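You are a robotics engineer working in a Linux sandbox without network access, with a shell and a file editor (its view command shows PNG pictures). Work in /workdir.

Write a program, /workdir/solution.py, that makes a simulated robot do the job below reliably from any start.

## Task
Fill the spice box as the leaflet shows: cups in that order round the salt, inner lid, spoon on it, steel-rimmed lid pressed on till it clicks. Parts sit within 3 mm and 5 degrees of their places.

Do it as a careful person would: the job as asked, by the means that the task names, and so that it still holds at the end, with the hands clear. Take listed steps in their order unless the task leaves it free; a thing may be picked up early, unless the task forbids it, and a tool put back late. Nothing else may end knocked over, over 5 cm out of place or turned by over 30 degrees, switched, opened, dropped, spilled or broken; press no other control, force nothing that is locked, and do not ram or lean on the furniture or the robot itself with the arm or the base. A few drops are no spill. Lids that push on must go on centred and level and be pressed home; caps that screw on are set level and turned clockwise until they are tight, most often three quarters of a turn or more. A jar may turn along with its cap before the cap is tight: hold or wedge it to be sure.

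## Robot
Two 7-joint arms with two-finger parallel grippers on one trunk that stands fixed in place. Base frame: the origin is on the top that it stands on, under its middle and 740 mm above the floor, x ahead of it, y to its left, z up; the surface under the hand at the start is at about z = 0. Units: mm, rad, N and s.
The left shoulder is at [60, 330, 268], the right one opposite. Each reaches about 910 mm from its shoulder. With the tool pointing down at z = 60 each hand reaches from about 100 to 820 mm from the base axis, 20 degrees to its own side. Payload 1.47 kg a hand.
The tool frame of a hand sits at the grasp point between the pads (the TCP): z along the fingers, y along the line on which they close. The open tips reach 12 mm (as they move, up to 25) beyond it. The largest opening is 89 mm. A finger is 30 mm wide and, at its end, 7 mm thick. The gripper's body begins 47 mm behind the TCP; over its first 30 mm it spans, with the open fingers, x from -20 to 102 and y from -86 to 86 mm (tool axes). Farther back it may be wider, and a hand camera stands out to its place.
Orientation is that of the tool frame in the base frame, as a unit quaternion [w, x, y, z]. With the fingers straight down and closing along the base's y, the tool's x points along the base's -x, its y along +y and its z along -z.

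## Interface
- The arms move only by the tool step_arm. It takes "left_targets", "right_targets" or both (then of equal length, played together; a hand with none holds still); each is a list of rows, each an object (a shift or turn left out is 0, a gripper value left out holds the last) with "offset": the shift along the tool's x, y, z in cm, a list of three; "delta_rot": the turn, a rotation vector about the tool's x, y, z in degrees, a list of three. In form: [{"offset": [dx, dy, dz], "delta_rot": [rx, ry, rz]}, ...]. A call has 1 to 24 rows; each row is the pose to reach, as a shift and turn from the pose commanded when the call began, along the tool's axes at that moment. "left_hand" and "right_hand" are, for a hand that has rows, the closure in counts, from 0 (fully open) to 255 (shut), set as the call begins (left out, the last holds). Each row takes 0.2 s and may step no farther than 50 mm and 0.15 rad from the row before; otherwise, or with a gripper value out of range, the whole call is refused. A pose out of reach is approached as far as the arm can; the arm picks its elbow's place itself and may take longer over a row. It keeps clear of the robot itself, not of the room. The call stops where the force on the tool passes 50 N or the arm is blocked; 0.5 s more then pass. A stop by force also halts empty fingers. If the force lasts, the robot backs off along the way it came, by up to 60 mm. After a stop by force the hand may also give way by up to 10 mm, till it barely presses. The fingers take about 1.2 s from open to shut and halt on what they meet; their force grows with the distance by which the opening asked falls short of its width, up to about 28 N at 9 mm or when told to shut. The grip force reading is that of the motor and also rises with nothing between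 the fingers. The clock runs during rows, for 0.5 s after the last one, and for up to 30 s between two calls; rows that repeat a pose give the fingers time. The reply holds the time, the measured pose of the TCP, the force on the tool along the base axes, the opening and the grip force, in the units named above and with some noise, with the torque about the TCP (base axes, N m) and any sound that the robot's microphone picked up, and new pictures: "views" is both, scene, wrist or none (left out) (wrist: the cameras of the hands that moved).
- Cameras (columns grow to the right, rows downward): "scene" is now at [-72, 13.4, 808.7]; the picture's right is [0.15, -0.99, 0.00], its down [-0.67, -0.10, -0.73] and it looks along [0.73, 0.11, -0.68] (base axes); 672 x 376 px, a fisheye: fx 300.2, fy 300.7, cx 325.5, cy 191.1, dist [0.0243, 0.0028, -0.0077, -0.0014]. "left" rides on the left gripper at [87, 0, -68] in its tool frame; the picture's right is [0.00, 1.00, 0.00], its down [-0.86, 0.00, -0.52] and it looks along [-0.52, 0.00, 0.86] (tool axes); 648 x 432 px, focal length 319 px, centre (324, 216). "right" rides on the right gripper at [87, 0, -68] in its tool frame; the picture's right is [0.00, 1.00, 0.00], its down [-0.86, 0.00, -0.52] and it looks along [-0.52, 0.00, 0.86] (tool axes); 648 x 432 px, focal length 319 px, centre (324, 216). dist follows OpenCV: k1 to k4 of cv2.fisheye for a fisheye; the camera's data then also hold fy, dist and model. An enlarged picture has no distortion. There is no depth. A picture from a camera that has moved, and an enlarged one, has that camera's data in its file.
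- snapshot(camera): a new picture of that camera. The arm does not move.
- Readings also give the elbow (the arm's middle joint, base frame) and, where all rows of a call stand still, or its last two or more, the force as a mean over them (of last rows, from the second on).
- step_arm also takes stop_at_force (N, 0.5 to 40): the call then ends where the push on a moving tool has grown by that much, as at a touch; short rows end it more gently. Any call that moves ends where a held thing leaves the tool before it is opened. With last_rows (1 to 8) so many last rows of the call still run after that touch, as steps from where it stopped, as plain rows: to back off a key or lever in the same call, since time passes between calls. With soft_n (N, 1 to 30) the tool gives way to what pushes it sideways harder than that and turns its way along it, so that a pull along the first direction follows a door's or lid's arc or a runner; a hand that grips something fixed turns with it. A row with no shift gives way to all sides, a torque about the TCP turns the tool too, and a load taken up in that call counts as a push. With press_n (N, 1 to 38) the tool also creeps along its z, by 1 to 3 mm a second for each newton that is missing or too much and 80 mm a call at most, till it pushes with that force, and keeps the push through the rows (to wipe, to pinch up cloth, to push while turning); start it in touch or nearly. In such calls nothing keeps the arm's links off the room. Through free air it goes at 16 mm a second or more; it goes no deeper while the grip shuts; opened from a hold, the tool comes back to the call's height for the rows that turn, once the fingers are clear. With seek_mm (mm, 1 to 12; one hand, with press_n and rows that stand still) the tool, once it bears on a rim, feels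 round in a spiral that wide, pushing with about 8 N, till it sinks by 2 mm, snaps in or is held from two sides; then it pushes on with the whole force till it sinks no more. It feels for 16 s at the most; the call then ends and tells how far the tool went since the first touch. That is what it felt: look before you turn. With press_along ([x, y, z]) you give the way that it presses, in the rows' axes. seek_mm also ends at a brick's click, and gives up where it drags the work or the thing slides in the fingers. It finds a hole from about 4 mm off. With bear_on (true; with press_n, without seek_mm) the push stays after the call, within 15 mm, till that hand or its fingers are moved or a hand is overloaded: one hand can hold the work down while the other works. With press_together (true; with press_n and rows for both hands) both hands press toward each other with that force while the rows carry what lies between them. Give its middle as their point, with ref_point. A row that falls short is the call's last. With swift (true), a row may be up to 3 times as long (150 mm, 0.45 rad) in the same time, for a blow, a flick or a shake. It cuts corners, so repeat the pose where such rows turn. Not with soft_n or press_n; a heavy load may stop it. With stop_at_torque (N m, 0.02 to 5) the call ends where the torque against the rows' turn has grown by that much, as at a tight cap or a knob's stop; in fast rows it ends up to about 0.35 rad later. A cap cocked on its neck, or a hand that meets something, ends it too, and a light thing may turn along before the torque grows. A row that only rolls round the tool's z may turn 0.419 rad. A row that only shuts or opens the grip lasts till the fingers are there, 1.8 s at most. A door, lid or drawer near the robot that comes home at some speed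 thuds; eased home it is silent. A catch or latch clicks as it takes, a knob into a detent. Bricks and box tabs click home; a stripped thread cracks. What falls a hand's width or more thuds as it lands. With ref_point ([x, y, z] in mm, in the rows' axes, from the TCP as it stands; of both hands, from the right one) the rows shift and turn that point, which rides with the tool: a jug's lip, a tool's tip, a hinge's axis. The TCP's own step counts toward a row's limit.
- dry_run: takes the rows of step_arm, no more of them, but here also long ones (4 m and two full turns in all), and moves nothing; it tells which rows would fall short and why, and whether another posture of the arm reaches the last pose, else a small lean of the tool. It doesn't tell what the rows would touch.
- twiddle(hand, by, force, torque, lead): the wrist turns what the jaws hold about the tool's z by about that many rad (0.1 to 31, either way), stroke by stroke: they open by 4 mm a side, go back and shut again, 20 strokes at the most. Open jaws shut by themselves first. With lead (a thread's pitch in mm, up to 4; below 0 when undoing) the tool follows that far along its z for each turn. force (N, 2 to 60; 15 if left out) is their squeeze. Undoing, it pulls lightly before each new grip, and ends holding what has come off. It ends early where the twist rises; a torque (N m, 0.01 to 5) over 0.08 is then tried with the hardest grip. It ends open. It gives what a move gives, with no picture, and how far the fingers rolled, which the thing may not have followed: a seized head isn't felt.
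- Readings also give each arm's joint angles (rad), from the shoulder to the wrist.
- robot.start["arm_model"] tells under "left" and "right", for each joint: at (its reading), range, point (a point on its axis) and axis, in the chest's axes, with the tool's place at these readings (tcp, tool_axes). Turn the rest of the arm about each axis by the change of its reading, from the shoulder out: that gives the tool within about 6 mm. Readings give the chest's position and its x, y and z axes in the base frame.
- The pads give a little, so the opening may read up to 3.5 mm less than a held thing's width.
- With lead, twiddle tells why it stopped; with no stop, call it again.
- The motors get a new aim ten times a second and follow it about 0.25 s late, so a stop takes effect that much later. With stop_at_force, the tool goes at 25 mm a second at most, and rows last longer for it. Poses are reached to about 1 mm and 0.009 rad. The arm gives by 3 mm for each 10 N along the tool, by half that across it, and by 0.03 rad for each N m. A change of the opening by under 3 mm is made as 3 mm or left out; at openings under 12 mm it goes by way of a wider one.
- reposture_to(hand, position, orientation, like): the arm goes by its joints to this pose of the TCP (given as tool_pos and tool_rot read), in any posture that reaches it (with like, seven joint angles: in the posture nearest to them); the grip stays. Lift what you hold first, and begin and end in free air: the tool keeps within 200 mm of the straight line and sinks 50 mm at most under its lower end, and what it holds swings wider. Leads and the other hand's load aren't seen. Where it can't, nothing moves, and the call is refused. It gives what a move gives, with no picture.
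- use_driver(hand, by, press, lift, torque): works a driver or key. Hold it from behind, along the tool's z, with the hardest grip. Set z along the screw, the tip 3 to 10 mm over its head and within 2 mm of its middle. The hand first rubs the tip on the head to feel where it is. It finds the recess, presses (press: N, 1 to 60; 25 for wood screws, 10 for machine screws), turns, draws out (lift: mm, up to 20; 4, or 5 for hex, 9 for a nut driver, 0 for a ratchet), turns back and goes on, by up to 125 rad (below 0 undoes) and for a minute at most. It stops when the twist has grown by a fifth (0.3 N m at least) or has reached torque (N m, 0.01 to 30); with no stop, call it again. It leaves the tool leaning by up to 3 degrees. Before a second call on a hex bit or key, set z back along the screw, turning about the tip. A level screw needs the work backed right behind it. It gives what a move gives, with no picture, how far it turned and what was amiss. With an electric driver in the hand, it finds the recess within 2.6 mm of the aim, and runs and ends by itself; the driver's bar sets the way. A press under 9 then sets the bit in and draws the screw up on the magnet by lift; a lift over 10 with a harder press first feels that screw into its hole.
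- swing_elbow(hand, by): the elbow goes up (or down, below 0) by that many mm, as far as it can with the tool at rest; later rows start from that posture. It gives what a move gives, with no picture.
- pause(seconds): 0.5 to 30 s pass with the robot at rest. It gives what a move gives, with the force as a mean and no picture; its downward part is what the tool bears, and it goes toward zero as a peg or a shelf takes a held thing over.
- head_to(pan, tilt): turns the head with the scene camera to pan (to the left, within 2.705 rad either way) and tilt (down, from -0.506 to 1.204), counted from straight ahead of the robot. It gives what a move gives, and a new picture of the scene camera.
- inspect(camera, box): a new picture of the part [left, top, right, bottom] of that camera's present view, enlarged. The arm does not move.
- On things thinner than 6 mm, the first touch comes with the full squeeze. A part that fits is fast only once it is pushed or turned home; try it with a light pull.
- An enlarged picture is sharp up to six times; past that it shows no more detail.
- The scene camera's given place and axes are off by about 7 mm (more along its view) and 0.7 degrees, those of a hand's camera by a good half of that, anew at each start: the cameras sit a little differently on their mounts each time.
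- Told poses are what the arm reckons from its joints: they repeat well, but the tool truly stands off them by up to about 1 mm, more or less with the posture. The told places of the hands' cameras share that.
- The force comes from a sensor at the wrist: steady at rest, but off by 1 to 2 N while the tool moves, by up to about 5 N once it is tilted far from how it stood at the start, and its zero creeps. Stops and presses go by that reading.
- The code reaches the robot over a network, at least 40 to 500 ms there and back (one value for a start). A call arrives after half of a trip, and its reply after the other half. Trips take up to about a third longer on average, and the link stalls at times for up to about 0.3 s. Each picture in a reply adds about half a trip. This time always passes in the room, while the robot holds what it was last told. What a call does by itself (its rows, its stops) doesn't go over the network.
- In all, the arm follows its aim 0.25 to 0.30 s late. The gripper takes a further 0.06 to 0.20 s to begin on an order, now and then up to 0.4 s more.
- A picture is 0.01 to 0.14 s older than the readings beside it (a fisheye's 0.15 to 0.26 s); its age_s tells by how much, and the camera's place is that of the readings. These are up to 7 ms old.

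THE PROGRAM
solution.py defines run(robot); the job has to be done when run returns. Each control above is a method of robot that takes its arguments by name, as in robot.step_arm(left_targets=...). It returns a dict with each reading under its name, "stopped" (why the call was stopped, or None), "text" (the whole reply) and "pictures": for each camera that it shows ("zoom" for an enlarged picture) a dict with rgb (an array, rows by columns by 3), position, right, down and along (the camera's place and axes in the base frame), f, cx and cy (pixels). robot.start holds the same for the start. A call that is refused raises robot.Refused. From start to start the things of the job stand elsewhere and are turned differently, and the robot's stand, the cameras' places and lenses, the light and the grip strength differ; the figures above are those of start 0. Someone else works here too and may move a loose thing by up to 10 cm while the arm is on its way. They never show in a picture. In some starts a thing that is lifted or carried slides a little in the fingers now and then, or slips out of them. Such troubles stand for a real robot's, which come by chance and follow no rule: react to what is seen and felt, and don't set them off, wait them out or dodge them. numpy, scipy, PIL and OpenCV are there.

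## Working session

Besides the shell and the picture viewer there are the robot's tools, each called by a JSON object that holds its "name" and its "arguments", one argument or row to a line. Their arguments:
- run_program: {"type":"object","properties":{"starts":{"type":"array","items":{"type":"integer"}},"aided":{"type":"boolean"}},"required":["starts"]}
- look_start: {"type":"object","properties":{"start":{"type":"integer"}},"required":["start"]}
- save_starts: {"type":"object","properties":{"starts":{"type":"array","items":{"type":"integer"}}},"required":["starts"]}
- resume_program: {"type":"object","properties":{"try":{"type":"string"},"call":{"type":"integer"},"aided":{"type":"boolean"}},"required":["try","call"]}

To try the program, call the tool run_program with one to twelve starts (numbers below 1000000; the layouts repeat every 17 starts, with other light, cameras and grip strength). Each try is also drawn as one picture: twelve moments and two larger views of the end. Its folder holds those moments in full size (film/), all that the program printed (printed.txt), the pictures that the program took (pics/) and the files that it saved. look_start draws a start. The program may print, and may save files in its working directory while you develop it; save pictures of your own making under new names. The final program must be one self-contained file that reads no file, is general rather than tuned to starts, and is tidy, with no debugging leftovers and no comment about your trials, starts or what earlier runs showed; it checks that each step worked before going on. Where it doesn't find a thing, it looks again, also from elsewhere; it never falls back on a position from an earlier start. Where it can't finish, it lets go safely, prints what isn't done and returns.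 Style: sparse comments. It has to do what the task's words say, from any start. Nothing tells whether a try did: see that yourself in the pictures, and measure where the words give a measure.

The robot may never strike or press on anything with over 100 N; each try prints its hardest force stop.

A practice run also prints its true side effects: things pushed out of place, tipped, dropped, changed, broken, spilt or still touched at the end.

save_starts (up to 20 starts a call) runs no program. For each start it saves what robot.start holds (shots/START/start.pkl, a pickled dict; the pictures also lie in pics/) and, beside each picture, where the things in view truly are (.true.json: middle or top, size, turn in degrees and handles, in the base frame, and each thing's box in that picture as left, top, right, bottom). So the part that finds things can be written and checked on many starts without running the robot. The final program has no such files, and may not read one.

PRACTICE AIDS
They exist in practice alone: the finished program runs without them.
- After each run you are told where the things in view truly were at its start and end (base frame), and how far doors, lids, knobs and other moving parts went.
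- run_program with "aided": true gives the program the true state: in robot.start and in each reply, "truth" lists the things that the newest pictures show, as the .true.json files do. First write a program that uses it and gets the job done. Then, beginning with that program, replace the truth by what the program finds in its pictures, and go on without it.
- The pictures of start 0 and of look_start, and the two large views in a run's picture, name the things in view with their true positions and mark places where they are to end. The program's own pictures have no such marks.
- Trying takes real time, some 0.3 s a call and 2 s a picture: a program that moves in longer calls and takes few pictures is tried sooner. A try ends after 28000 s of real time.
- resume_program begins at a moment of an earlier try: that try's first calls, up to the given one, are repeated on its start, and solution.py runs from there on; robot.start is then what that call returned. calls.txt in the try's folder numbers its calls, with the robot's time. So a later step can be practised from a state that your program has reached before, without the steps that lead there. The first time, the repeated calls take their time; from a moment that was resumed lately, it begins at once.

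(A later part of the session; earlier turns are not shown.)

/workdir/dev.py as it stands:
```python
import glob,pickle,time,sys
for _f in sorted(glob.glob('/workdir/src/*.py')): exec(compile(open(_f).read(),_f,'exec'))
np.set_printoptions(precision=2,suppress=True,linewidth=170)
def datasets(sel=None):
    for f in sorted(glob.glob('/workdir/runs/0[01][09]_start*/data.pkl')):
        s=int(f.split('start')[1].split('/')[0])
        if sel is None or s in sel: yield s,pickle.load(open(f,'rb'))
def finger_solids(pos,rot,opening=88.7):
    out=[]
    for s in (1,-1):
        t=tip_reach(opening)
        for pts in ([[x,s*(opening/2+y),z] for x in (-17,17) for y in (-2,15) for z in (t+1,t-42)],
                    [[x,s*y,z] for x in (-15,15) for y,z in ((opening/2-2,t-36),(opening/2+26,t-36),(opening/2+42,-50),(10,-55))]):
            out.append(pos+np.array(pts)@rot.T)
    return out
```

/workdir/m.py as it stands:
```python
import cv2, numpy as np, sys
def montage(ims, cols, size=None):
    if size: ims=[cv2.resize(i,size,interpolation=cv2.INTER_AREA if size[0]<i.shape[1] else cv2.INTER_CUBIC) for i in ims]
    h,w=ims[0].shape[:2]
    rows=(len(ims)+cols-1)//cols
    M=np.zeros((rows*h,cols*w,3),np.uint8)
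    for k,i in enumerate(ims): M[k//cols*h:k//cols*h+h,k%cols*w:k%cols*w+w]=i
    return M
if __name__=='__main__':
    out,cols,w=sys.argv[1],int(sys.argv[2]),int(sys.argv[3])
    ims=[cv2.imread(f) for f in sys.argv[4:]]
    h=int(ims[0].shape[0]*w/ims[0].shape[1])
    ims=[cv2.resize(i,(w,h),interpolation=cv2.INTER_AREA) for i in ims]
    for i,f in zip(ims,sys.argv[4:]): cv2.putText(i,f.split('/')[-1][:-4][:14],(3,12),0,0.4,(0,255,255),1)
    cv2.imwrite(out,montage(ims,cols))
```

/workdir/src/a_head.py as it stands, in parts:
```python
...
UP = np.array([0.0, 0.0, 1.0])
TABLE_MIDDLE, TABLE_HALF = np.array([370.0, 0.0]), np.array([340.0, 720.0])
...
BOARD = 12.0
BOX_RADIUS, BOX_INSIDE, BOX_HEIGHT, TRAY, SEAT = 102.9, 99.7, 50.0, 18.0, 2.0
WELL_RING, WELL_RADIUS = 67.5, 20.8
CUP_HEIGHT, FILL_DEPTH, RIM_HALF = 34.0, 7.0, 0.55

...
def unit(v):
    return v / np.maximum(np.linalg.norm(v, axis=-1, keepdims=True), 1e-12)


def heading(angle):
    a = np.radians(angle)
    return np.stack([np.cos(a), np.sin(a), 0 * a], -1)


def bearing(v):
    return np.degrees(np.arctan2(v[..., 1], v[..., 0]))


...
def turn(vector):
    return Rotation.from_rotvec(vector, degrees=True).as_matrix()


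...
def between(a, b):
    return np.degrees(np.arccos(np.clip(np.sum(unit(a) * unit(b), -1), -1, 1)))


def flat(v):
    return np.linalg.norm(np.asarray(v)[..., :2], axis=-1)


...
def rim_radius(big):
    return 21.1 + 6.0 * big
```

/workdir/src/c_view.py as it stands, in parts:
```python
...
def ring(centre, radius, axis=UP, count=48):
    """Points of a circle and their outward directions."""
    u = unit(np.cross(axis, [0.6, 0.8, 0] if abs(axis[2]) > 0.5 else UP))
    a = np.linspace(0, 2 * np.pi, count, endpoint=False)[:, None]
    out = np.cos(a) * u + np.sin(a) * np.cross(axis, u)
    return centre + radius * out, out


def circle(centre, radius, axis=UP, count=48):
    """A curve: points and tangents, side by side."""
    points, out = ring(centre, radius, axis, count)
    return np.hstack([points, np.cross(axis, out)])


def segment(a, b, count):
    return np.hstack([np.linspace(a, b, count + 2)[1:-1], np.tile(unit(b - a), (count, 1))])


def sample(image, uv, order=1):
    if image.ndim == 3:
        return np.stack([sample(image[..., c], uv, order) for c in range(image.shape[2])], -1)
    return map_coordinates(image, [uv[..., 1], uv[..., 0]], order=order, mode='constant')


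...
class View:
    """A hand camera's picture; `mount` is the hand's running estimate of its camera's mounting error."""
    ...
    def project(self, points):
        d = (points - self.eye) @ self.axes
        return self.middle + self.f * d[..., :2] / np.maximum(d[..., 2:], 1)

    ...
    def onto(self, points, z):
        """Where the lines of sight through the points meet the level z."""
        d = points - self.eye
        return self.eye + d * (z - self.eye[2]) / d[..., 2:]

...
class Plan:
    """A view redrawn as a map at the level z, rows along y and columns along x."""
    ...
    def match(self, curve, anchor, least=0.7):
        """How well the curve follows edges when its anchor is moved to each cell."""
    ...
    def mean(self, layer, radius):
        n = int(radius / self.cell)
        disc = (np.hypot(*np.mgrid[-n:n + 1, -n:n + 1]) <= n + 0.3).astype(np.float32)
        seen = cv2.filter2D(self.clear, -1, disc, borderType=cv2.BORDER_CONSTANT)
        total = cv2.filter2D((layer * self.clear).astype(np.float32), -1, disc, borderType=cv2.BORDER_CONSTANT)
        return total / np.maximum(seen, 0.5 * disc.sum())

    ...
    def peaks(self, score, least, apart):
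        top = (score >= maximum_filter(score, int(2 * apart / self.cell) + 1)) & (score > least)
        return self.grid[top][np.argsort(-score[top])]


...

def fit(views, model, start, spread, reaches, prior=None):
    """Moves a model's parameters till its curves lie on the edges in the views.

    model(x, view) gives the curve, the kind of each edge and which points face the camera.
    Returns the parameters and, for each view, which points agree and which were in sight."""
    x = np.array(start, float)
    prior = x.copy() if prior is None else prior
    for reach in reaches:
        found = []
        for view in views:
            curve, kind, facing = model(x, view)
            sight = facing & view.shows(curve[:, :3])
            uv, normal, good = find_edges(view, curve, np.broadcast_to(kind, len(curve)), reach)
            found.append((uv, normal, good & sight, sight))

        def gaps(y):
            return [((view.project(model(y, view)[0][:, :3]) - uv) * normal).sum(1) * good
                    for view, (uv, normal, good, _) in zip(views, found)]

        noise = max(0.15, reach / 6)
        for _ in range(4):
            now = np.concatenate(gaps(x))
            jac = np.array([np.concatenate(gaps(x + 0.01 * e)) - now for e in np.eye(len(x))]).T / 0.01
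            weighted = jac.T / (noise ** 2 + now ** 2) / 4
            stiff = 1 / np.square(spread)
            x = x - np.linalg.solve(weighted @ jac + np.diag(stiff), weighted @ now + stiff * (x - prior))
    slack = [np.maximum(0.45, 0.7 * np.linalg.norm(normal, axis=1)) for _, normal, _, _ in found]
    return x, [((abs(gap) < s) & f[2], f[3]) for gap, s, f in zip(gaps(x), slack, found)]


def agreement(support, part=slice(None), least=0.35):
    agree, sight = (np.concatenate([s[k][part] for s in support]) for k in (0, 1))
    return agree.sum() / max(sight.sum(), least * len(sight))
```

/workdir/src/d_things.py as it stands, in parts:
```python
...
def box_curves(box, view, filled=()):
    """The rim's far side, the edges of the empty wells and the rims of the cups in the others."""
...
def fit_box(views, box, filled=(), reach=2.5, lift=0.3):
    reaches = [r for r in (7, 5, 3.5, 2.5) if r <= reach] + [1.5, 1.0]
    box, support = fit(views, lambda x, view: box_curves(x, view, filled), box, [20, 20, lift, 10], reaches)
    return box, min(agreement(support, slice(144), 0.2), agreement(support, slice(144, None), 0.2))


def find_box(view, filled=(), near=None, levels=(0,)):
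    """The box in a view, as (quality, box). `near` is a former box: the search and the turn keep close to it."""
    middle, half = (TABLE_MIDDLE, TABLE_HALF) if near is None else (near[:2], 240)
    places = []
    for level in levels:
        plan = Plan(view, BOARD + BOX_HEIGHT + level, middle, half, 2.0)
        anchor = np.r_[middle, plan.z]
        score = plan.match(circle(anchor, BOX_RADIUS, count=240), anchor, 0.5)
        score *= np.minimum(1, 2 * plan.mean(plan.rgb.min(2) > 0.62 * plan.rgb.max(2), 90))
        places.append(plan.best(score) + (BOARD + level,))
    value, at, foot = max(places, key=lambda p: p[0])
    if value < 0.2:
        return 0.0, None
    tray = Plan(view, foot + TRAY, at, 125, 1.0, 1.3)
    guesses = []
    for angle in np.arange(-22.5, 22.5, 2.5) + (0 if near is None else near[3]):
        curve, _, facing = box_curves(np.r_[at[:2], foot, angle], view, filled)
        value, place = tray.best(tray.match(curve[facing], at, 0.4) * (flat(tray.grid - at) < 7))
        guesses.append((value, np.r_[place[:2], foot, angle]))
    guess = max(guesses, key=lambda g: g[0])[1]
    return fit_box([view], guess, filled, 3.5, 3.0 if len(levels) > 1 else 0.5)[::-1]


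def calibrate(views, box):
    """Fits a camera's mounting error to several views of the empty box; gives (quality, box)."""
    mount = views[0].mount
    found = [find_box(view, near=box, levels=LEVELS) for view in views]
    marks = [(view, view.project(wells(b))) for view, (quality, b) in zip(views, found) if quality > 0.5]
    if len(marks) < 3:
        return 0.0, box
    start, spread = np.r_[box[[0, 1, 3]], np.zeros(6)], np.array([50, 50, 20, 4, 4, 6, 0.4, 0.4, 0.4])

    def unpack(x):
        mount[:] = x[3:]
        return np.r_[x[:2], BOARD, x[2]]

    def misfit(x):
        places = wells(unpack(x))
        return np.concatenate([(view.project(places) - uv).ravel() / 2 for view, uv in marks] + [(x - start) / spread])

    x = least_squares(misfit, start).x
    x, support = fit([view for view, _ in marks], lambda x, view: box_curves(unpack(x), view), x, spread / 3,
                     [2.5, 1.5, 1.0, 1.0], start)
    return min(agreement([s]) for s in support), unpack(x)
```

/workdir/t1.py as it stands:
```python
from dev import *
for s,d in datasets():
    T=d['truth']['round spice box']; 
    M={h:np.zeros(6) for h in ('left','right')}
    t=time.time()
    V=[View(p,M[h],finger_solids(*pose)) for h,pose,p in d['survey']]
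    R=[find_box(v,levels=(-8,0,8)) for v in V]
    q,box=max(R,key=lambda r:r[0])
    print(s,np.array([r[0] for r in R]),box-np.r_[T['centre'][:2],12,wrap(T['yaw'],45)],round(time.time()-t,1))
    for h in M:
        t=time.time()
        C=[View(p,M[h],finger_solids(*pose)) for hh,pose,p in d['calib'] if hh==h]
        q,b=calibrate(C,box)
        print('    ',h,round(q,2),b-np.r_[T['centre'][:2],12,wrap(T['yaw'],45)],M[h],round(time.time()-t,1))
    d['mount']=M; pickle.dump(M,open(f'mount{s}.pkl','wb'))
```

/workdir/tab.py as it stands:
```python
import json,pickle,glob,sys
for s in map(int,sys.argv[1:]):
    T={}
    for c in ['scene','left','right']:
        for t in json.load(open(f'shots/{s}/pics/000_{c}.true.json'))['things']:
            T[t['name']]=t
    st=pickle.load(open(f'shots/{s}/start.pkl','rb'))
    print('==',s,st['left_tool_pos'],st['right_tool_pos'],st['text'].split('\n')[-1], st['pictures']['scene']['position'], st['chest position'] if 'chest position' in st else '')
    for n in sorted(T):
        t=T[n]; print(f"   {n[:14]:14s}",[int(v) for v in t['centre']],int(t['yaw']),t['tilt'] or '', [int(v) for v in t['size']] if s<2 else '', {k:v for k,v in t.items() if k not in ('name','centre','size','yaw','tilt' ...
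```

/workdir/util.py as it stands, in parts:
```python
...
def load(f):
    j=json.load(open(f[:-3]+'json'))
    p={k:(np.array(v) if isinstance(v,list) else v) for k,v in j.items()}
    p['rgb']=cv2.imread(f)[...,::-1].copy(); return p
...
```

View /workdir/start0/pics/000_scene.png

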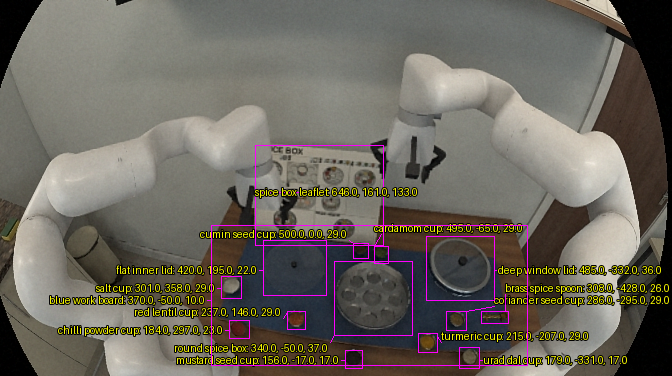

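```bash
cd /workdir && python3 tab.py 0 16 && cat > t2.py <<'E'
from dev import *
from m import montage
s=int(sys.argv[1])
for s,d in datasets([s]):
    cv2.imwrite('v.png',montage([p['rgb'][...,::-1] for h,pose,p in d['survey']],2))
E
python3 t2.py 16
```

```text
== 0 [394.4, 241.6, 268.9] [491.3, -79.5, 363.3] head pan, tilt: [0.152, 0.745] [-72.   13.4 808.7] [0.0, -0.0, 268.0]
   blue work boar [370, -50, 10] -90  [860, 340, 20] 
   brass spice sp [308, -428, 26] -90  [82, 24, 11] 
   cardamom cup   [495, -65, 29] -103  [44, 42, 34] 
   chilli powder  [184, 297, 23] -128 27 [44, 42, 34] 
   coriander seed [286, -295, 29] 171  [44, 42, 34] 
   cumin seed cup [500, 0, 29] -90  [44, 42, 34] 
   deep window li [485, -332, 36] 22  [214, 214, 48] 
   flat inner lid [420, 195, 22] -90  [197, 197, 21] 
   mustard seed c [156, -17, 17] -114  [44, 42, 34] 
   red lentil cup [237, 146, 29] 2  [44, 42, 34] 
   round spice bo [340, -50, 37] -90  [212, 212, 50] 
   salt cup       [301, 358, 29] 158  [56, 54, 34] 
   spice box leaf [646, 161, 133] -90  [420, 193, 265] 
   turmeric cup   [215, -207, 29] 28  [44, 42, 34] 
   urad dal cup   [179, -331, 17] 117  [44, 42, 34] 
== 16 [372.8, 120.1, 320.7] [355.3, -164.3, 348.4] head pan, tilt: [0.278, 1.201] [-103.3   16.1  774.6] [0.0, 0.1, 268.1]
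   blue work boar [370, -50, 10] -90   
   brass spice sp [308, -428, 26] -90   
   cardamom cup   [509, -134, 29] 93   
   chilli powder  [166, -205, 17] 21   
   coriander seed [213, -301, 29] 64   
   cumin seed cup [500, 0, 29] -90   
   deep window li [482, -354, 36] 127   
   flat inner lid [420, 195, 22] -90   
   mustard seed c [162, 376, 20] 80 84  
   red lentil cup [299, 398, 22] -15 24  
   round spice bo [340, -50, 37] -90   
   salt cup       [165, 207, 17] -169   
   spice box leaf [645, 150, 133] -90   
   turmeric cup   [247, -411, 29] -100   
   urad dal cup   [223, -518, 20] 174 83  
```

View /workdir/v.png

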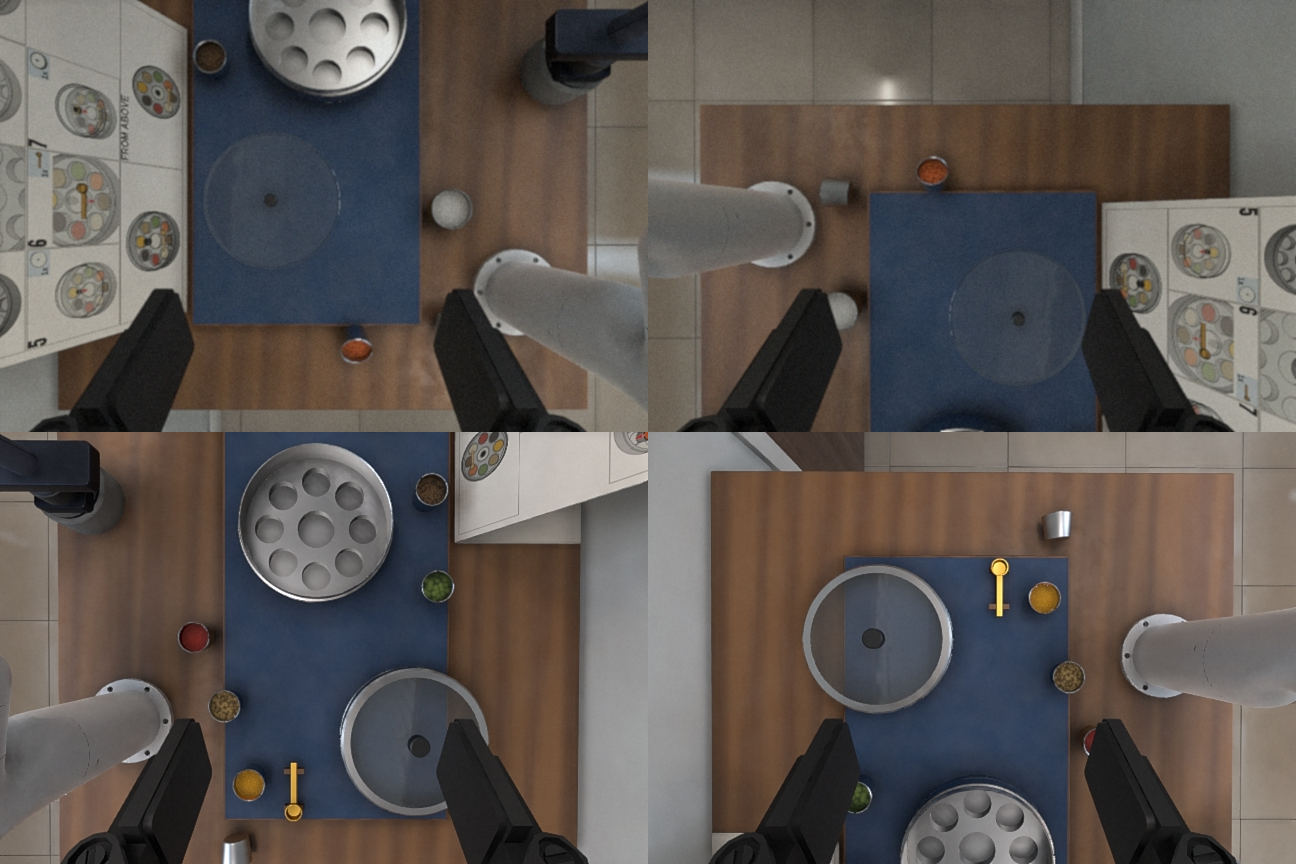

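```bash
cd /workdir && cat > t2.py <<'E'
from dev import *
from m import montage
ims=[]
for s,d in datasets([16,0,7,12]):
    for h,n,z in d['cups']:
        v=View(z,np.zeros(6)); u=v.project(np.array(d['truth'][n]['centre'],float)).astype(int)
        im=cv2.getRectSubPix(z['rgb'][...,::-1].copy(),(300,300),(float(u[0]),float(u[1])))
        im=cv2.resize(im,(170,170),interpolation=cv2.INTER_AREA)
        cv2.putText(im,f"{s} {n[:6]} {d['truth'][n]['tilt']}",(2,10),0,.35,(0,255,255)); ims.append(im)
cv2.imwrite('v.png',montage(ims,9))
E
python3 t2.py; python3 - <<'E'
import json,numpy as np
for s in range(17):
    T={}
    for c in ['scene','left','right']:
        for t in json.load(open(f'/workdir/shots/{s}/pics/000_{c}.true.json'))['things']: T[t['name']]=t
    o=[]
    for n,t in T.items():
        if 'cup' in n:
            c=np.array(t['centre']); r=min(np.hypot(c[0]-60,c[1]-330),np.hypot(c[0]-60,c[1]+330))
            if r<190 or t['tilt']: o.append(f"{n[:4]}({c[0]:.0f},{c[1]:.0f},{c[2]:.0f}) r{r:.0f} t{t['tilt']}")
    print(s,' | '.join(o))
E
```

```text
0 chil(184,297,23) r128 t27 | urad(179,-331,17) r119 t0
1 cori(152,-238,17) r130 t0 | salt(233,294,25) r177 t23
2 turm(174,-294,17) r120 t0 | chil(181,40,22) r314 t23 | urad(166,-415,17) r136 t0 | card(559,-147,22) r531 t24 | cori(185,-102,23) r260 t29 | salt(217,378,29) r164 t0
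3 turm(207,-265,29) r161 t0 | chil(181,49,22) r306 t24
4 turm(176,-184,17) r186 t0 | salt(294,295,24) r237 t22
5 chil(172,228,17) r151 t0 | cori(207,-337,29) r147 t0
6 chil(147,260,17) r112 t0 | urad(153,-204,17) r157 t0 | cori(212,-304,29) r154 t0
7 red (180,-71,22) r285 t22 | cori(245,-343,29) r185 t0
8 turm(152,-248,17) r123 t0 | chil(175,288,17) r122 t0 | urad(222,-402,29) r177 t0
9 turm(175,195,17) r177 t0
10 urad(180,-231,17) r156 t0 | red (154,183,17) r174 t0 | salt(215,356,29) r157 t0
11 turm(180,-154,22) r213 t23 | chil(164,213,17) r157 t0
12 turm(246,-307,29) r187 t0 | must(246,325,29) r186 t0 | chil(179,15,22) r337 t21 | urad(173,-278,17) r124 t0 | cori(177,-424,17) r150 t0 | salt(153,193,17) r166 t0
13 turm(207,-241,29) r172 t0 | must(180,20,22) r332 t23 | chil(171,179,17) r187 t0 | urad(170,-329,17) r110 t0 | salt(221,372,29) r166 t0
14 must(176,229,17) r154 t0 | cori(249,-348,29) r190 t0
15 turm(173,-248,17) r140 t0 | must(156,248,17) r126 t0 | card(559,-38,22) r578 t23 | cori(186,-362,23) r130 t32
16 must(162,376,20) r112 t84 | chil(166,-205,17) r164 t0 | urad(223,-518,20) r249 t83 | red (299,398,22) r248 t24 | cori(213,-301,29) r156 t0 | salt(165,207,17) r162 t0
```

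View /workdir/v.png

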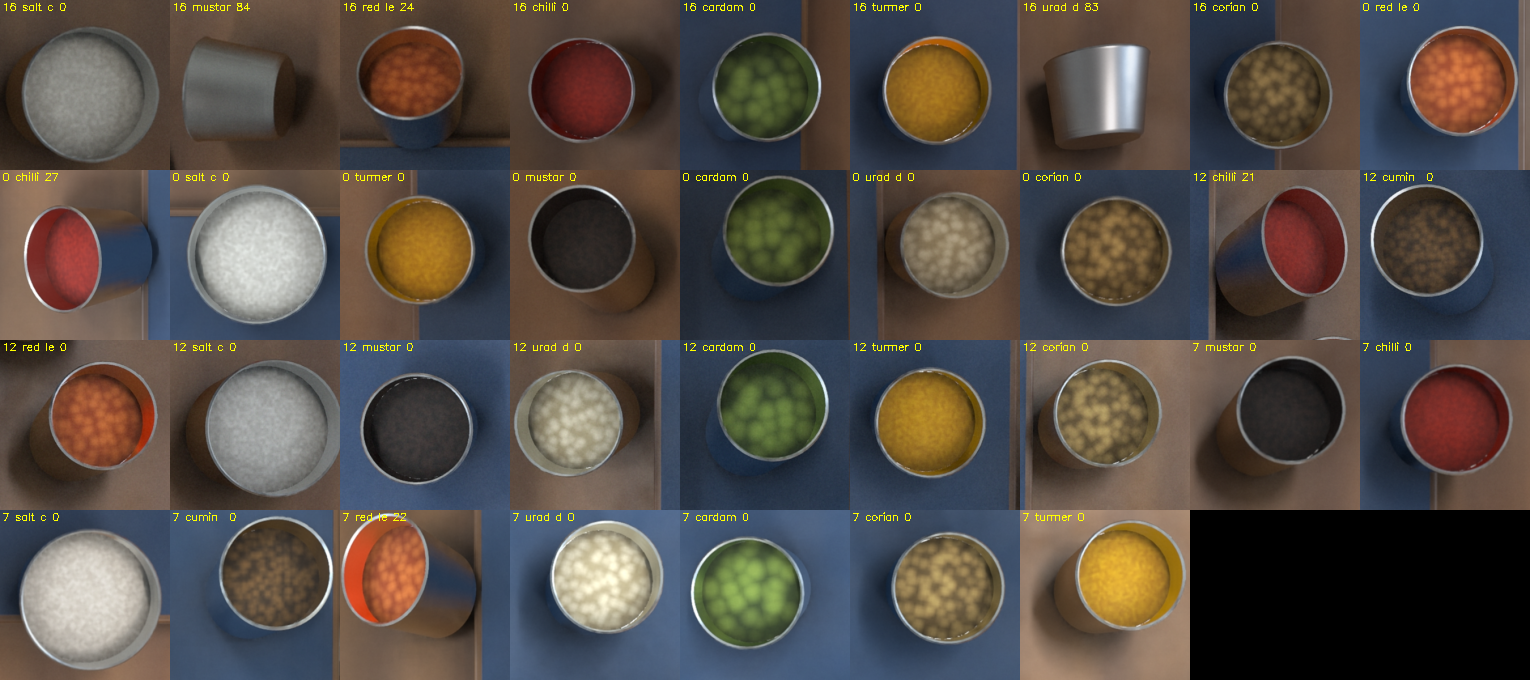

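```bash
cd /workdir && python3 - <<'E'
import re
s=open('src/d_things.py').read()
old=s[s.index("def find_box"):s.index("def calibrate")]
new='''def find_box(view, filled=(), near=None, levels=(0,)):
    """The box in a view, as (quality, box). `near` is a former box: the search and the turn keep close to it."""
    middle, half = (TABLE_MIDDLE, TABLE_HALF) if near is None else (near[:2], 240)
    places = []
    for level in levels:
        plan = Plan(view, BOARD + BOX_HEIGHT + level, middle, half, 2.0)
        anchor = np.r_[middle, plan.z]
        score = plan.match(circle(anchor, BOX_RADIUS, count=240), anchor, 0.5)
        places += [(value, at, BOARD + level) for value, at in plan.peaks(score, 0.15, 12)[:3]]
    best = 0.0, None
    for _, at, foot in sorted(places, key=lambda p: -p[0])[:8]:
        tray = Plan(view, foot + TRAY, at, 125, 1.0, 1.3)
        guesses = []
        for angle in np.arange(-22.5, 22.5, 3) + (0 if near is None else near[3]):
            curve, _, facing = box_curves(np.r_[at[:2], foot, angle], view, filled)
            facing[:144] = False
            value, place = tray.best(tray.match(curve[facing], at, 0.4) * (flat(tray.grid - at) < 10))
            guesses.append((value, np.r_[place[:2], foot, angle]))
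        guess = max(guesses, key=lambda g: g[0])[1]
        best = max(best, fit_box([view], guess, filled, 3.5, 3.0 if len(levels) > 1 else 0.5), key=lambda f: f[0])
        if best[0] > 0.6:
            break
    return best


'''
s=s.replace(old,new).replace("return box, min(agreement(support, slice(144), 0.2), agreement(support, slice(144, None), 0.2))","return min(agreement(support, slice(144), 0.2), agreement(support, slice(144, None), 0.2)), box")
open('src/d_things.py','w').write(s)
s=open('src/c_view.py').read()
s=s.replace("        return self.grid[top][np.argsort(-score[top])]","        return sorted(zip(score[top], self.grid[top]), key=lambda peak: -peak[0])")
open('src/c_view.py','w').write(s)
E
time python3 t1.py
```

```text
13 [0.38 0.22 0.81 0.21] [-1.3   4.08  4.61 -0.77] 8.3
     left 0.82 [ 0.69 -0.33  0.    0.03] [ 0.42 -1.53  3.81  0.07  0.14 -0.04] 1.7
     right 0.83 [ 1.09 -0.03  0.   -0.41] [ 0.89  1.53  3.89 -0.21  0.31 -0.23] 1.7
15 [0.85 0.27 0.31 0.14] [ 6.46  1.27 -2.73 -0.21] 8.5
     left 0.75 [ 1.37 -0.02  0.    0.16] [ 3.67 -3.77 -3.62 -0.26  0.26 -0.32] 1.9
     right 0.81 [ 2.   -0.93  0.    0.14] [-5.43 -1.37  9.64  0.16 -0.18  0.01] 1.7
16 [0.31 0.33 0.9  0.24] [-2.15 -1.5  -8.7  -0.07] 8.6
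     left 0.75 [-0.34  0.43  0.   -0.1 ] [ 3.6  -2.47 -1.26  0.22  0.1   0.01] 2.0
     right 0.8 [-0.68  0.57  0.    0.21] [-0.39 -3.9  -9.44 -0.07  0.19 -0.17] 1.7
0 [0.38 0.16 0.86 0.14] [ 0.66  3.53 -3.03  0.62] 8.7
     left 0.75 [ 0.23  0.48  0.   -0.03] [-1.12 -0.64 -3.79  0.06 -0.18 -0.01] 1.8
     right 0.75 [0.25 0.41 0.   0.36] [-0.71  2.85 -2.27  0.03 -0.12  0.26] 1.8
1 [0.12 0.12 0.83 0.81] [-4.76 -2.5  -7.33  0.04] 6.3
     left 0.83 [-0.19  1.01  0.    0.11] [-0.16  4.23 -6.68  0.23  0.17  0.11] 1.8
     right 0.85 [ 0.04 -0.52  0.   -0.17] [ 4.47 -0.87 -6.42  0.27  0.02  0.22] 1.7
11 [0.17 0.11 0.78 0.86] [-2.62  8.31  8.04 -0.22] 6.7
     left 0.85 [-0.93 -0.75  0.   -0.16] [ 1.95  1.3   8.09 -0.03  0.03 -0.07] 1.7
     right 0.85 [-0.45  0.06  0.   -0.03] [-0.78 -5.34  6.65  0.38 -0.19 -0.08] 1.8
12 [0.38 0.18 0.8  0.24] [-2.71  2.8   0.89 -0.34] 8.9
     left 0.84 [ 1.71  0.99  0.   -0.16] [-1.94 -1.02  3.46  0.13  0.09  0.15] 1.8
     right 0.83 [ 0.98 -0.35  0.   -0.32] [ 3.69  1.95  0.43 -0.03  0.08  0.06] 1.8
2 [0.35 0.43 0.83 0.15] [4.09 2.32 8.17 0.16] 9.4
     left 0.79 [-0.26 -0.48  0.   -0.04] [ 2.14  4.53 -0.66  0.03  0.14 -0.13] 2.0
     right 0.79 [0.05 0.52 0.   0.21] [-2.63  1.53  8.51 -0.08 -0.18  0.06] 1.7
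3 [0.14 0.15 0.86 0.84] [-1.12  0.32 -5.14  0.19] 6.3
     left 0.61 [-0.55 -0.32  0.    0.29] [ 1.14 -5.56  0.15  0.34  0.42 -0.36] 1.7
     right 0.83 [-0.6   0.63  0.    0.07] [-0.17 -1.66 -5.37 -0.02  0.02  0.16] 1.7
33 [0.49 0.19 0.85 0.1 ] [ 4.93 -1.8  -4.35 -0.12] 7.9
     left 0.83 [0.55 1.15 0.   0.43] [-0.44 -0.82 -1.05  0.11  0.05  0.27] 1.6
     right 0.82 [ 0.91  0.76  0.   -0.39] [-3.01 -3.45 -4.65 -0.03 -0.15  0.36] 1.7
4 [0.16 0.12 0.75 0.82] [-1.87  8.02  6.61  0.44] 6.6
     left 0.85 [1.01 1.01 0.   0.16] [-0.83 -2.53 -0.78  0.28  0.11  0.1 ] 1.7
     right 0.83 [1.6  0.45 0.   0.69] [-2.59 -4.38  6.01  0.33  0.07 -0.21] 1.7
50 [0.38 0.28 0.89 0.14] [ 1.26 -0.32 -0.91  0.3 ] 8.1
     left 0.73 [-0.29  0.74  0.    0.02] [ 3.35 -0.24 -1.9   0.32  0.22  0.17] 2.3
     right 0.88 [-0.95  0.66  0.    0.19] [-0.7  -1.95 -0.59  0.05 -0.29  0.15] 1.5
6 [0.28 0.23 0.87 0.38] [9.86 7.66 3.2  0.31] 7.8
     left 0.85 [-0.56  0.16  0.    0.31] [ 1.02 -1.02  8.25  0.09  0.09 -0.06] 1.6
     right 0.79 [-0.39  0.91  0.   -0.18] [-4.93  2.16  0.56 -0.38 -0.61  0.35] 1.5
7 [0.14 0.21 0.77 0.77] [-0.14  2.44  7.03  0.05] 6.2
     left 0.63 [-0.28  0.25  0.    0.57] [-0.41 -1.07  1.75  0.19  0.32 -0.42] 3.7
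     right 0.81 [ 0.59 -0.09  0.   -0.04] [-0.38  1.28  7.63 -0.06  0.11  0.14] 1.6
9 [0.71 0.66 0.09 0.15] [ 1.99 -1.53  0.34  0.1 ] 5.9
     left 0.77 [-0.33 -0.13  0.   -0.18] [ 1.73 -0.17 -1.44 -0.1   0.03  0.25] 1.6
     right 0.86 [-0.84  0.19  0.   -0.1 ] [ 2.76 -3.12 -1.78  0.48  0.18  0.35] 1.7
real	2m48.986s
user	2m47.933s
sys	0m0.831s
```

```bash
cd /workdir
cat > src/e_cups.py <<'E'


# ---------------------------------------------------------------- cups

class Cup:
    def __init__(self, top, axis, big):
        self.top, self.axis, self.big = top, axis, big
        self.name = self.colour = None
        self.quality = 0.0

    @property
    def middle(self):
        return self.top - CUP_HEIGHT / 2 * self.axis

    @property
    def lying(self):
        return self.axis[2] < 0.5


def cup_curves(top, axis, big, view):
    """The rim (64 points), then the edge of the filling, the foot and the two flanks."""
    radius, sight = rim_radius(big), view.eye - top
    taper, height = CUP_TAPER / CUP_HEIGHT, sight @ axis
    rim, fill, foot = (circle(top - depth * axis, radius - less, axis, count) for depth, less, count in
                       ((0, 0, 64), (FILL_DEPTH, 1.3, 32), (CUP_HEIGHT - 0.8, CUP_TAPER, 32)))

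    def wall_shows(curve):
        return np.sum((np.cross(curve[:, 3:], axis) - taper * axis) * (view.eye - curve[:, :3]), 1) > 0

    mouth = height > 0.1 * np.linalg.norm(sight)
    through = fill[:, :3] + (view.eye - fill[:, :3]) * FILL_DEPTH / max(height + FILL_DEPTH, 1)
    toward = sight - height * axis
    cos = (radius + taper * height) / max(np.linalg.norm(toward), 1e-6)
    flanks = []
    for side in (1, -1):
        out = min(cos, 1) * unit(toward) + side * np.sqrt(max(1 - cos ** 2, 0)) * np.cross(axis, unit(toward))
        flanks.append(segment(top + radius * out, top - CUP_HEIGHT * axis + (radius - CUP_TAPER) * out, 12))
    facing = [mouth | wall_shows(rim), mouth & (np.linalg.norm(through - top, axis=1) < radius - 1.5),
              wall_shows(foot) | (height < -CUP_HEIGHT), np.full(24, cos < 0.75)]
    return np.vstack([rim, fill, foot] + flanks), np.r_[np.full(64, RIM_HALF * mouth), np.zeros(88)], np.concatenate(facing)


def fit_cup(views, cup, reach=2.5, spread=(10, 10, 10, 20, 20)):
    """The cup moved onto the edges in the views. Flanks and foot only steer a cup that lies."""
    swing = ring(0, 1, cup.axis, 4)[1][:2]

    def model(x, view, whole=cup.lying):
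        curve, kind, facing = cup_curves(x[:3], turn(x[3:] @ swing) @ cup.axis, cup.big, view)
        return curve, kind, facing & (whole | (np.arange(len(curve)) < 64))

    reaches = [r for r in (6, 4, 2.5) if r <= reach] + [1.5, 1.0]
    x, _ = fit(views, model, np.r_[cup.top, 0, 0], spread, reaches)
    _, support = fit(views, lambda x, view: model(x, view, True), x, [1e-3] * 5, [2.0], slack=0.7)
    found = Cup(x[:3], turn(x[3:] @ swing) @ cup.axis, cup.big)
    found.name, found.colour = cup.name, cup.colour
    found.quality = min(agreement([s]) if cup.lying else
                        0.75 * agreement([s], slice(64), 0.6) + 0.25 * agreement([s], slice(64, None), 0.1)
                        for s in support)
    return found


def find_cup(view, near, sizes=(False, True), within=25):
    """The cup whose middle lies near a point: upright, leaning or lying."""
    plan = Plan(view, 25, near, within + 50, 0.8)
    anchor = np.r_[near[:2], 25]
    inside = flat(plan.grid - anchor) < within
    poses = [(0, 0, 17), (0, 0, 29)] + [(25, a, 23) for a in range(0, 360, 30)] + [(84, a, 20) for a in range(0, 360, 15)]
    guesses = []
    for big in sizes:
        for tilt, side, height in poses:
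            axis = np.cos(np.radians(tilt)) * UP + np.sin(np.radians(tilt)) * heading(side)
            lift = CUP_HEIGHT / 2 * axis
            height += 6 * big * np.sin(np.radians(tilt))
            curve, _, facing = cup_curves(view.onto(anchor, height) + lift, axis, big, view)
            value, place = plan.best(plan.match(curve[facing], anchor) * inside)
            guesses.append((value + 0.05 * (tilt == 0), Cup(view.onto(place, height) + lift, axis, big)))
    guesses.sort(key=lambda g: -g[0])
    found = [fit_cup([view], cup, spread=(10, 10, 4, 12, 12)) for _, cup in guesses[:5]]
    return max(found, key=lambda cup: cup.quality + 0.03 * (cup.axis[2] > 0.99))


def cup_spots(view):
    """Places on the table with edges that run in all directions."""
    plan = Plan(view, 28, TABLE_MIDDLE, TABLE_HALF, 2.0)
    gy, gx = np.gradient(cv2.GaussianBlur(np.log(plan.rgb + 12), (0, 0), 0.8), axis=(0, 1))
    c, s, power = (gx * gx - gy * gy).sum(2), (2 * gx * gy).sum(2), (gx * gx + gy * gy).sum(2)
    c, s, power = (plan.mean(layer / (power + 0.004), 28) for layer in (c, s, power))
    return plan, gaussian_filter(power - np.hypot(c, s), 3)
E
python3 - <<'E'
s=open('/workdir/src/a_head.py').read()
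s=s.replace("CUP_HEIGHT, FILL_DEPTH, RIM_HALF = 34.0, 7.0, 0.55","CUP_HEIGHT, CUP_TAPER, FILL_DEPTH, RIM_HALF = 34.0, 3.5, 7.0, 0.55")
open('/workdir/src/a_head.py','w').write(s)
s=open('/workdir/src/c_view.py').read()
s=s.replace("def fit(views, model, start, spread, reaches, prior=None):","def fit(views, model, start, spread, reaches, prior=None, slack=0.45):")
s=s.replace("""    slack = [np.maximum(0.45, 0.7 * np.linalg.norm(normal, axis=1)) for _, normal, _, _ in found]
    return x, [((abs(gap) < s) & f[2], f[3]) for gap, s, f in zip(gaps(x), slack, found)]""","""    return x, [(good & (abs(gap) < np.maximum(slack, 0.7 * np.linalg.norm(normal, axis=1))), sight)
               for gap, (_, normal, good, sight) in zip(gaps(x), found)]""")
open('/workdir/src/c_view.py','w').write(s)
E
cat > t3.py <<'E'
from dev import *
from m import montage
ims=[];rng=np.random.default_rng(0);E=[]
for s,d in datasets(list(map(int,sys.argv[1:])) or None):
    M=pickle.load(open(f'mount{s}.pkl','rb'))
    for h,n,z in d['cups']:
        T=d['truth'][n];v=View(z,M[h]);t=time.time()
        c=find_cup(v,v.onto(np.array(T['centre'],float),25)+rng.uniform(-8,8,3))
        e=c.middle-T['centre'];tilt=between(c.axis,UP)
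        E.append(np.r_[e,tilt-T['tilt'],c.quality])
        if abs(e[:2]).max()>2.5 or abs(e[2])>4 or abs(tilt-T['tilt'])>4 or c.quality<0.65 or c.big!=('salt' in n) or T['tilt']:
            print(s,n[:6],e,round(tilt),T['tilt'],round(bearing(c.axis)),c.big,round(c.quality,2),round(time.time()-t,1))
print(np.mean(E,0),np.std(E,0),len(E))
E
time python3 t3.py
```

```text
13 mustar [3.74 1.45 6.7 ] 22 23 178 False 0.9 0.8
13 chilli [ 4.04 -0.31  7.64] 1 0 83 False 0.9 0.8
13 red le [-0.75 -0.43 -1.14] 6 0 -20 False 0.76 0.7
13 turmer [0.61 0.98 4.36] 1 0 25 False 0.89 0.8
13 cardam [ 1.62 -0.58  0.12] 4 0 -161 False 0.84 0.8
13 corian [ 3.58 -0.06  8.75] 2 0 -81 False 0.89 0.8
15 mustar [ 4.11 -1.01  8.02] 1 0 -59 False 0.88 0.7
15 chilli [4.02 2.68 8.35] 1 0 75 False 0.87 0.7
15 cumin  [-0.17  1.22  7.24] 2 0 140 False 0.82 0.7
15 red le [4.65 0.79 8.34] 1 0 74 False 0.87 0.8
15 salt c [ 1.5  -0.27  4.85] 1 0 125 True 0.86 0.7
15 turmer [ 3.07 -1.04  6.35] 2 0 51 False 0.85 0.8
15 urad d [ 4.69 -3.57  9.36] 1 0 -81 False 0.89 0.8
15 cardam [-2.24 -2.69  8.16] 22 23 -1 False 0.88 0.8
15 corian [ 3.46 -0.95  6.65] 31 32 -180 False 0.91 0.8
16 salt c [1.36 0.13 5.16] 1 0 158 True 0.91 0.8
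16 mustar [-1.26  1.6  -0.14] 83 84 170 False 0.69 0.8
16 red le [0.3  0.67 4.58] 22 24 90 False 0.87 0.8
16 chilli [1.36 0.45 7.26] 0 0 -83 False 0.88 0.7
16 cardam [-0.6   2.33  1.86] 5 0 -146 False 0.82 0.7
16 turmer [ 0.77 -0.22  5.18] 2 0 70 False 0.85 0.7
16 urad d [2.76 2.86 8.57] 82 83 -85 False 0.78 0.7
16 corian [-2.19  0.15 -0.77] 6 0 -16 False 0.86 0.7
0 red le [ 0.02 -0.39  5.95] 3 0 62 False 0.82 0.7
0 chilli [1.37 1.03 5.09] 26 27 180 False 0.92 0.7
0 mustar [ 3.2  -4.53  7.94] 1 0 -114 False 0.88 0.7
0 cardam [0.51 2.05 0.23] 4 0 -129 False 0.82 0.7
0 urad d [ 0.14 -1.07  4.95] 4 0 1 False 0.86 0.7
0 corian [-0.23 -0.41  5.02] 1 0 -1 False 0.85 0.7
1 mustar [-2.32  0.23  0.51] 5 0 -1 False 0.83 0.7
1 chilli [0.36 1.32 5.58] 3 0 74 False 0.82 0.8
1 red le [2.18 3.21 8.29] 1 0 56 False 0.88 0.8
1 salt c [1.37 0.63 6.97] 22 23 89 True 0.89 0.8
1 cumin  [-0.94 -2.24  7.14] 2 0 -125 False 0.87 0.7
1 cardam [8.52 0.94 4.29] 33 0 -171 False 0.84 0.7
1 corian [3.45 0.88 9.06] 0 0 53 False 0.89 0.7
1 turmer [-0.73  2.38  6.37] 2 0 72 False 0.83 0.8
1 urad d [1.57 1.36 9.65] 1 0 62 False 0.91 0.7
11 mustar [0.74 0.79 7.24] 1 0 50 False 0.88 0.7
11 chilli [ 0.93 -0.17  7.45] 1 0 -22 False 0.89 0.8
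11 turmer [2.05 0.06 6.08] 22 23 -178 False 0.92 0.8
11 cumin  [-1.93 -1.42  7.53] 2 0 -132 False 0.86 0.8
11 red le [ 3.29 -2.44  9.11] 1 0 -72 False 0.91 0.8
11 cardam [-1.43  0.18  6.4 ] 2 0 -147 False 0.86 0.8
11 urad d [0.24 2.06 6.92] 2 0 67 False 0.82 0.7
11 corian [-2.19 -1.68  0.7 ] 5 0 51 False 0.86 0.7
12 chilli [4.03 3.46 5.72] 21 21 179 False 0.9 0.8
12 cumin  [-0.15  2.61  8.05] 2 0 125 False 0.88 0.8
12 red le [4.44 2.68 6.48] 1 0 72 False 0.88 0.8
12 salt c [4.23 0.91 5.22] 2 0 90 True 0.86 0.7
12 mustar [0.72 1.6  5.77] 2 0 -21 False 0.85 0.7
12 urad d [1.84 1.26 5.59] 3 0 45 False 0.81 0.8
12 cardam [ 0.38 -2.39  5.99] 2 0 -118 False 0.83 0.8
12 turmer [ 2.04 -0.01  4.01] 2 0 -20 False 0.85 0.7
12 corian [4.17 1.82 8.  ] 1 0 96 False 0.91 0.8
2 mustar [0.95 0.15 7.  ] 1 0 71 False 0.87 0.7
2 chilli [0.61 1.2  6.5 ] 22 23 179 False 0.89 0.7
2 cumin  [-2.94  1.61  6.38] 2 0 107 False 0.88 0.7
2 cardam [-3.   -1.08  8.14] 22 24 0 False 0.9 0.7
2 corian [ 2.77 -2.73  6.9 ] 29 29 -179 False 0.92 0.7
2 turmer [ 2.14 -1.63  8.14] 1 0 11 False 0.88 0.7
2 urad d [ 2.1  -0.    6.94] 2 0 50 False 0.88 0.7
3 chilli [3.19 0.61 5.38] 23 24 179 False 0.9 0.7
3 salt c [ 3.48 -0.04  8.14] 1 0 140 True 0.83 0.7
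3 red le [0.54 0.25 4.8 ] 1 0 74 False 0.85 0.7
3 turmer [-3.97 -0.   -3.01] 7 0 24 False 0.85 0.7
3 cumin  [-2.92 -0.95  7.62] 2 0 -120 False 0.89 0.7
3 cardam [7.64 5.18 4.37] 36 0 -156 False 0.84 0.7
3 corian [ 2.46 -0.91  9.07] 2 0 -72 False 0.88 0.8
3 urad d [-1.04 -1.39 -1.45] 5 0 62 False 0.78 0.8
33 salt c [ 2.67 -0.51  7.3 ] 1 0 173 True 0.92 0.8
33 mustar [ 1.35 -1.36  7.72] 84 84 176 False 0.81 0.7
33 red le [-0.32 -0.44  8.3 ] 23 24 90 False 0.9 0.7
33 chilli [2.5  2.   5.64] 1 0 -2 False 0.88 0.8
33 cardam [ 2.62  0.3  -0.14] 5 0 -149 False 0.82 0.7
33 turmer [1.78 1.37 5.27] 1 0 81 False 0.88 0.7
33 urad d [2.57 4.4  7.78] 82 83 -86 False 0.77 0.7
33 corian [2.58 0.69 5.74] 2 0 -13 False 0.87 0.7
4 chilli [3.45 1.74 6.9 ] 2 0 59 False 0.86 0.7
4 red le [1.2  0.45 4.74] 2 0 60 False 0.82 0.7
4 salt c [-2.18  8.74  7.54] 17 22 -35 True 0.92 0.7
4 turmer [ 4.17 -2.41  6.14] 1 0 -73 False 0.87 0.8
4 mustar [ 4.09 -5.78  7.34] 1 0 -73 False 0.9 0.8
4 cumin  [-1.16 -1.    6.85] 2 0 -134 False 0.88 0.7
4 cardam [0.91 1.65 6.62] 3 0 -174 False 0.83 0.7
4 urad d [5.53 1.2  7.54] 2 0 65 False 0.79 0.7
4 corian [ 4.97 -0.56  8.19] 2 0 54 False 0.91 0.8
50 mustar [-0.87  0.3   3.19] 85 84 172 False 0.68 0.7
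50 red le [-0.54 -0.43  7.49] 23 24 90 False 0.89 0.7
50 chilli [1.85 0.54 8.05] 0 0 -42 False 0.88 0.7
50 cardam [ 0.78  2.44 -0.16] 6 0 -152 False 0.84 0.7
50 turmer [-0.75 -0.02  5.52] 3 0 59 False 0.82 0.6
50 urad d [1.36 3.46 8.92] 82 83 -85 False 0.82 0.6
50 corian [-0.6  -0.53  6.73] 3 0 -3 False 0.87 0.6
6 mustar [2.22 0.66 7.86] 1 0 70 False 0.85 0.7
6 chilli [ 2.44 -0.94  7.88] 1 0 -42 False 0.87 0.7
6 red le [-6.8  -8.4   4.38] 40 0 51 False 0.84 0.7
6 turmer [ 4.37 -0.36  9.82] 1 0 -86 False 0.91 0.8
6 urad d [3.47 2.95 8.7 ] 2 0 -105 False 0.95 0.8
6 cardam [2.33 1.6  0.85] 6 0 -165 False 0.85 0.8
6 corian [0.28 1.42 6.02] 3 0 2 False 0.82 0.8
7 mustar [ 3.01 -2.63  7.3 ] 2 0 55 False 0.86 0.7
7 chilli [ 0.99 -3.53  4.58] 1 0 60 False 0.85 0.7
7 salt c [-0.1  -3.93  4.17] 2 0 45 True 0.96 0.7
7 red le [ 2.29 -1.24  6.71] 21 22 -178 False 0.91 0.7
7 cardam [ 0.4  -0.67  4.51] 4 0 -154 False 0.81 0.7
7 corian [ 0.82 -0.51  4.9 ] 2 0 -20 False 0.86 0.7
7 turmer [3.25 0.23 7.57] 2 0 92 False 0.89 0.8
9 turmer [ 1.93 -0.96  4.42] 1 0 101 False 0.91 0.7
9 cumin  [-0.74 -1.05  4.83] 3 0 -176 False 0.8 0.7
9 red le [1.56 0.91 5.78] 2 0 80 False 0.86 0.8
9 cardam [-2.19  0.51  6.98] 2 0 129 False 0.86 0.7
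9 chilli [-0.59  0.39  4.44] 1 0 -4 False 0.86 0.7
9 salt c [ 0.81 -2.43  7.58] 1 0 -64 True 0.85 0.7
9 mustar [ 0.92 -0.04  6.42] 1 0 -14 False 0.88 0.7
9 corian [ 1.89 -0.82  9.04] 2 0 -59 False 0.86 0.8
[1.21 0.13 5.67 2.37 0.86] [2.26 2.   2.63 5.59 0.04] 128
real	1m34.657s
user	1m34.735s
sys	0m0.092s
```

```bash
cd /workdir && sed -i 's/return 21.1 + 6.0 \* big/return 21.45 + 6.0 * big/' src/a_head.py && cat > t4.py <<'E'
from dev import *
from m import montage
ims=[]
for s,d in datasets([16,3]):
    M=pickle.load(open(f'mount{s}.pkl','rb'))
    for h,n,z in d['cups']:
        T=d['truth'][n];v=View(z,M[h])
        if T['tilt']: continue
        top=np.array(T['centre'],float)+17*UP
        c=fit_cup([v],Cup(top,UP,'salt' in n),reach=4,spread=(10,10,.01,.01,.01))
        r=np.arange(16,25,.1)+6*c.big
        P=np.stack([ring(c.top,x,UP,360)[0] for x in r])
        im=sample(v.rgb,v.project(P)).astype('u1')[...,::-1].copy()
        for rr in (21,22): im[int((rr-16)*10),::12]=(0,255,255)
        cv2.putText(im,f"{s} {n[:6]} {c.quality:.2f}",(2,10),0,.35,(0,255,255)); ims.append(im)
cv2.imwrite('v.png',montage(ims,3,(500,125)))
E
python3 t4.py
```

```text
(no output)
```

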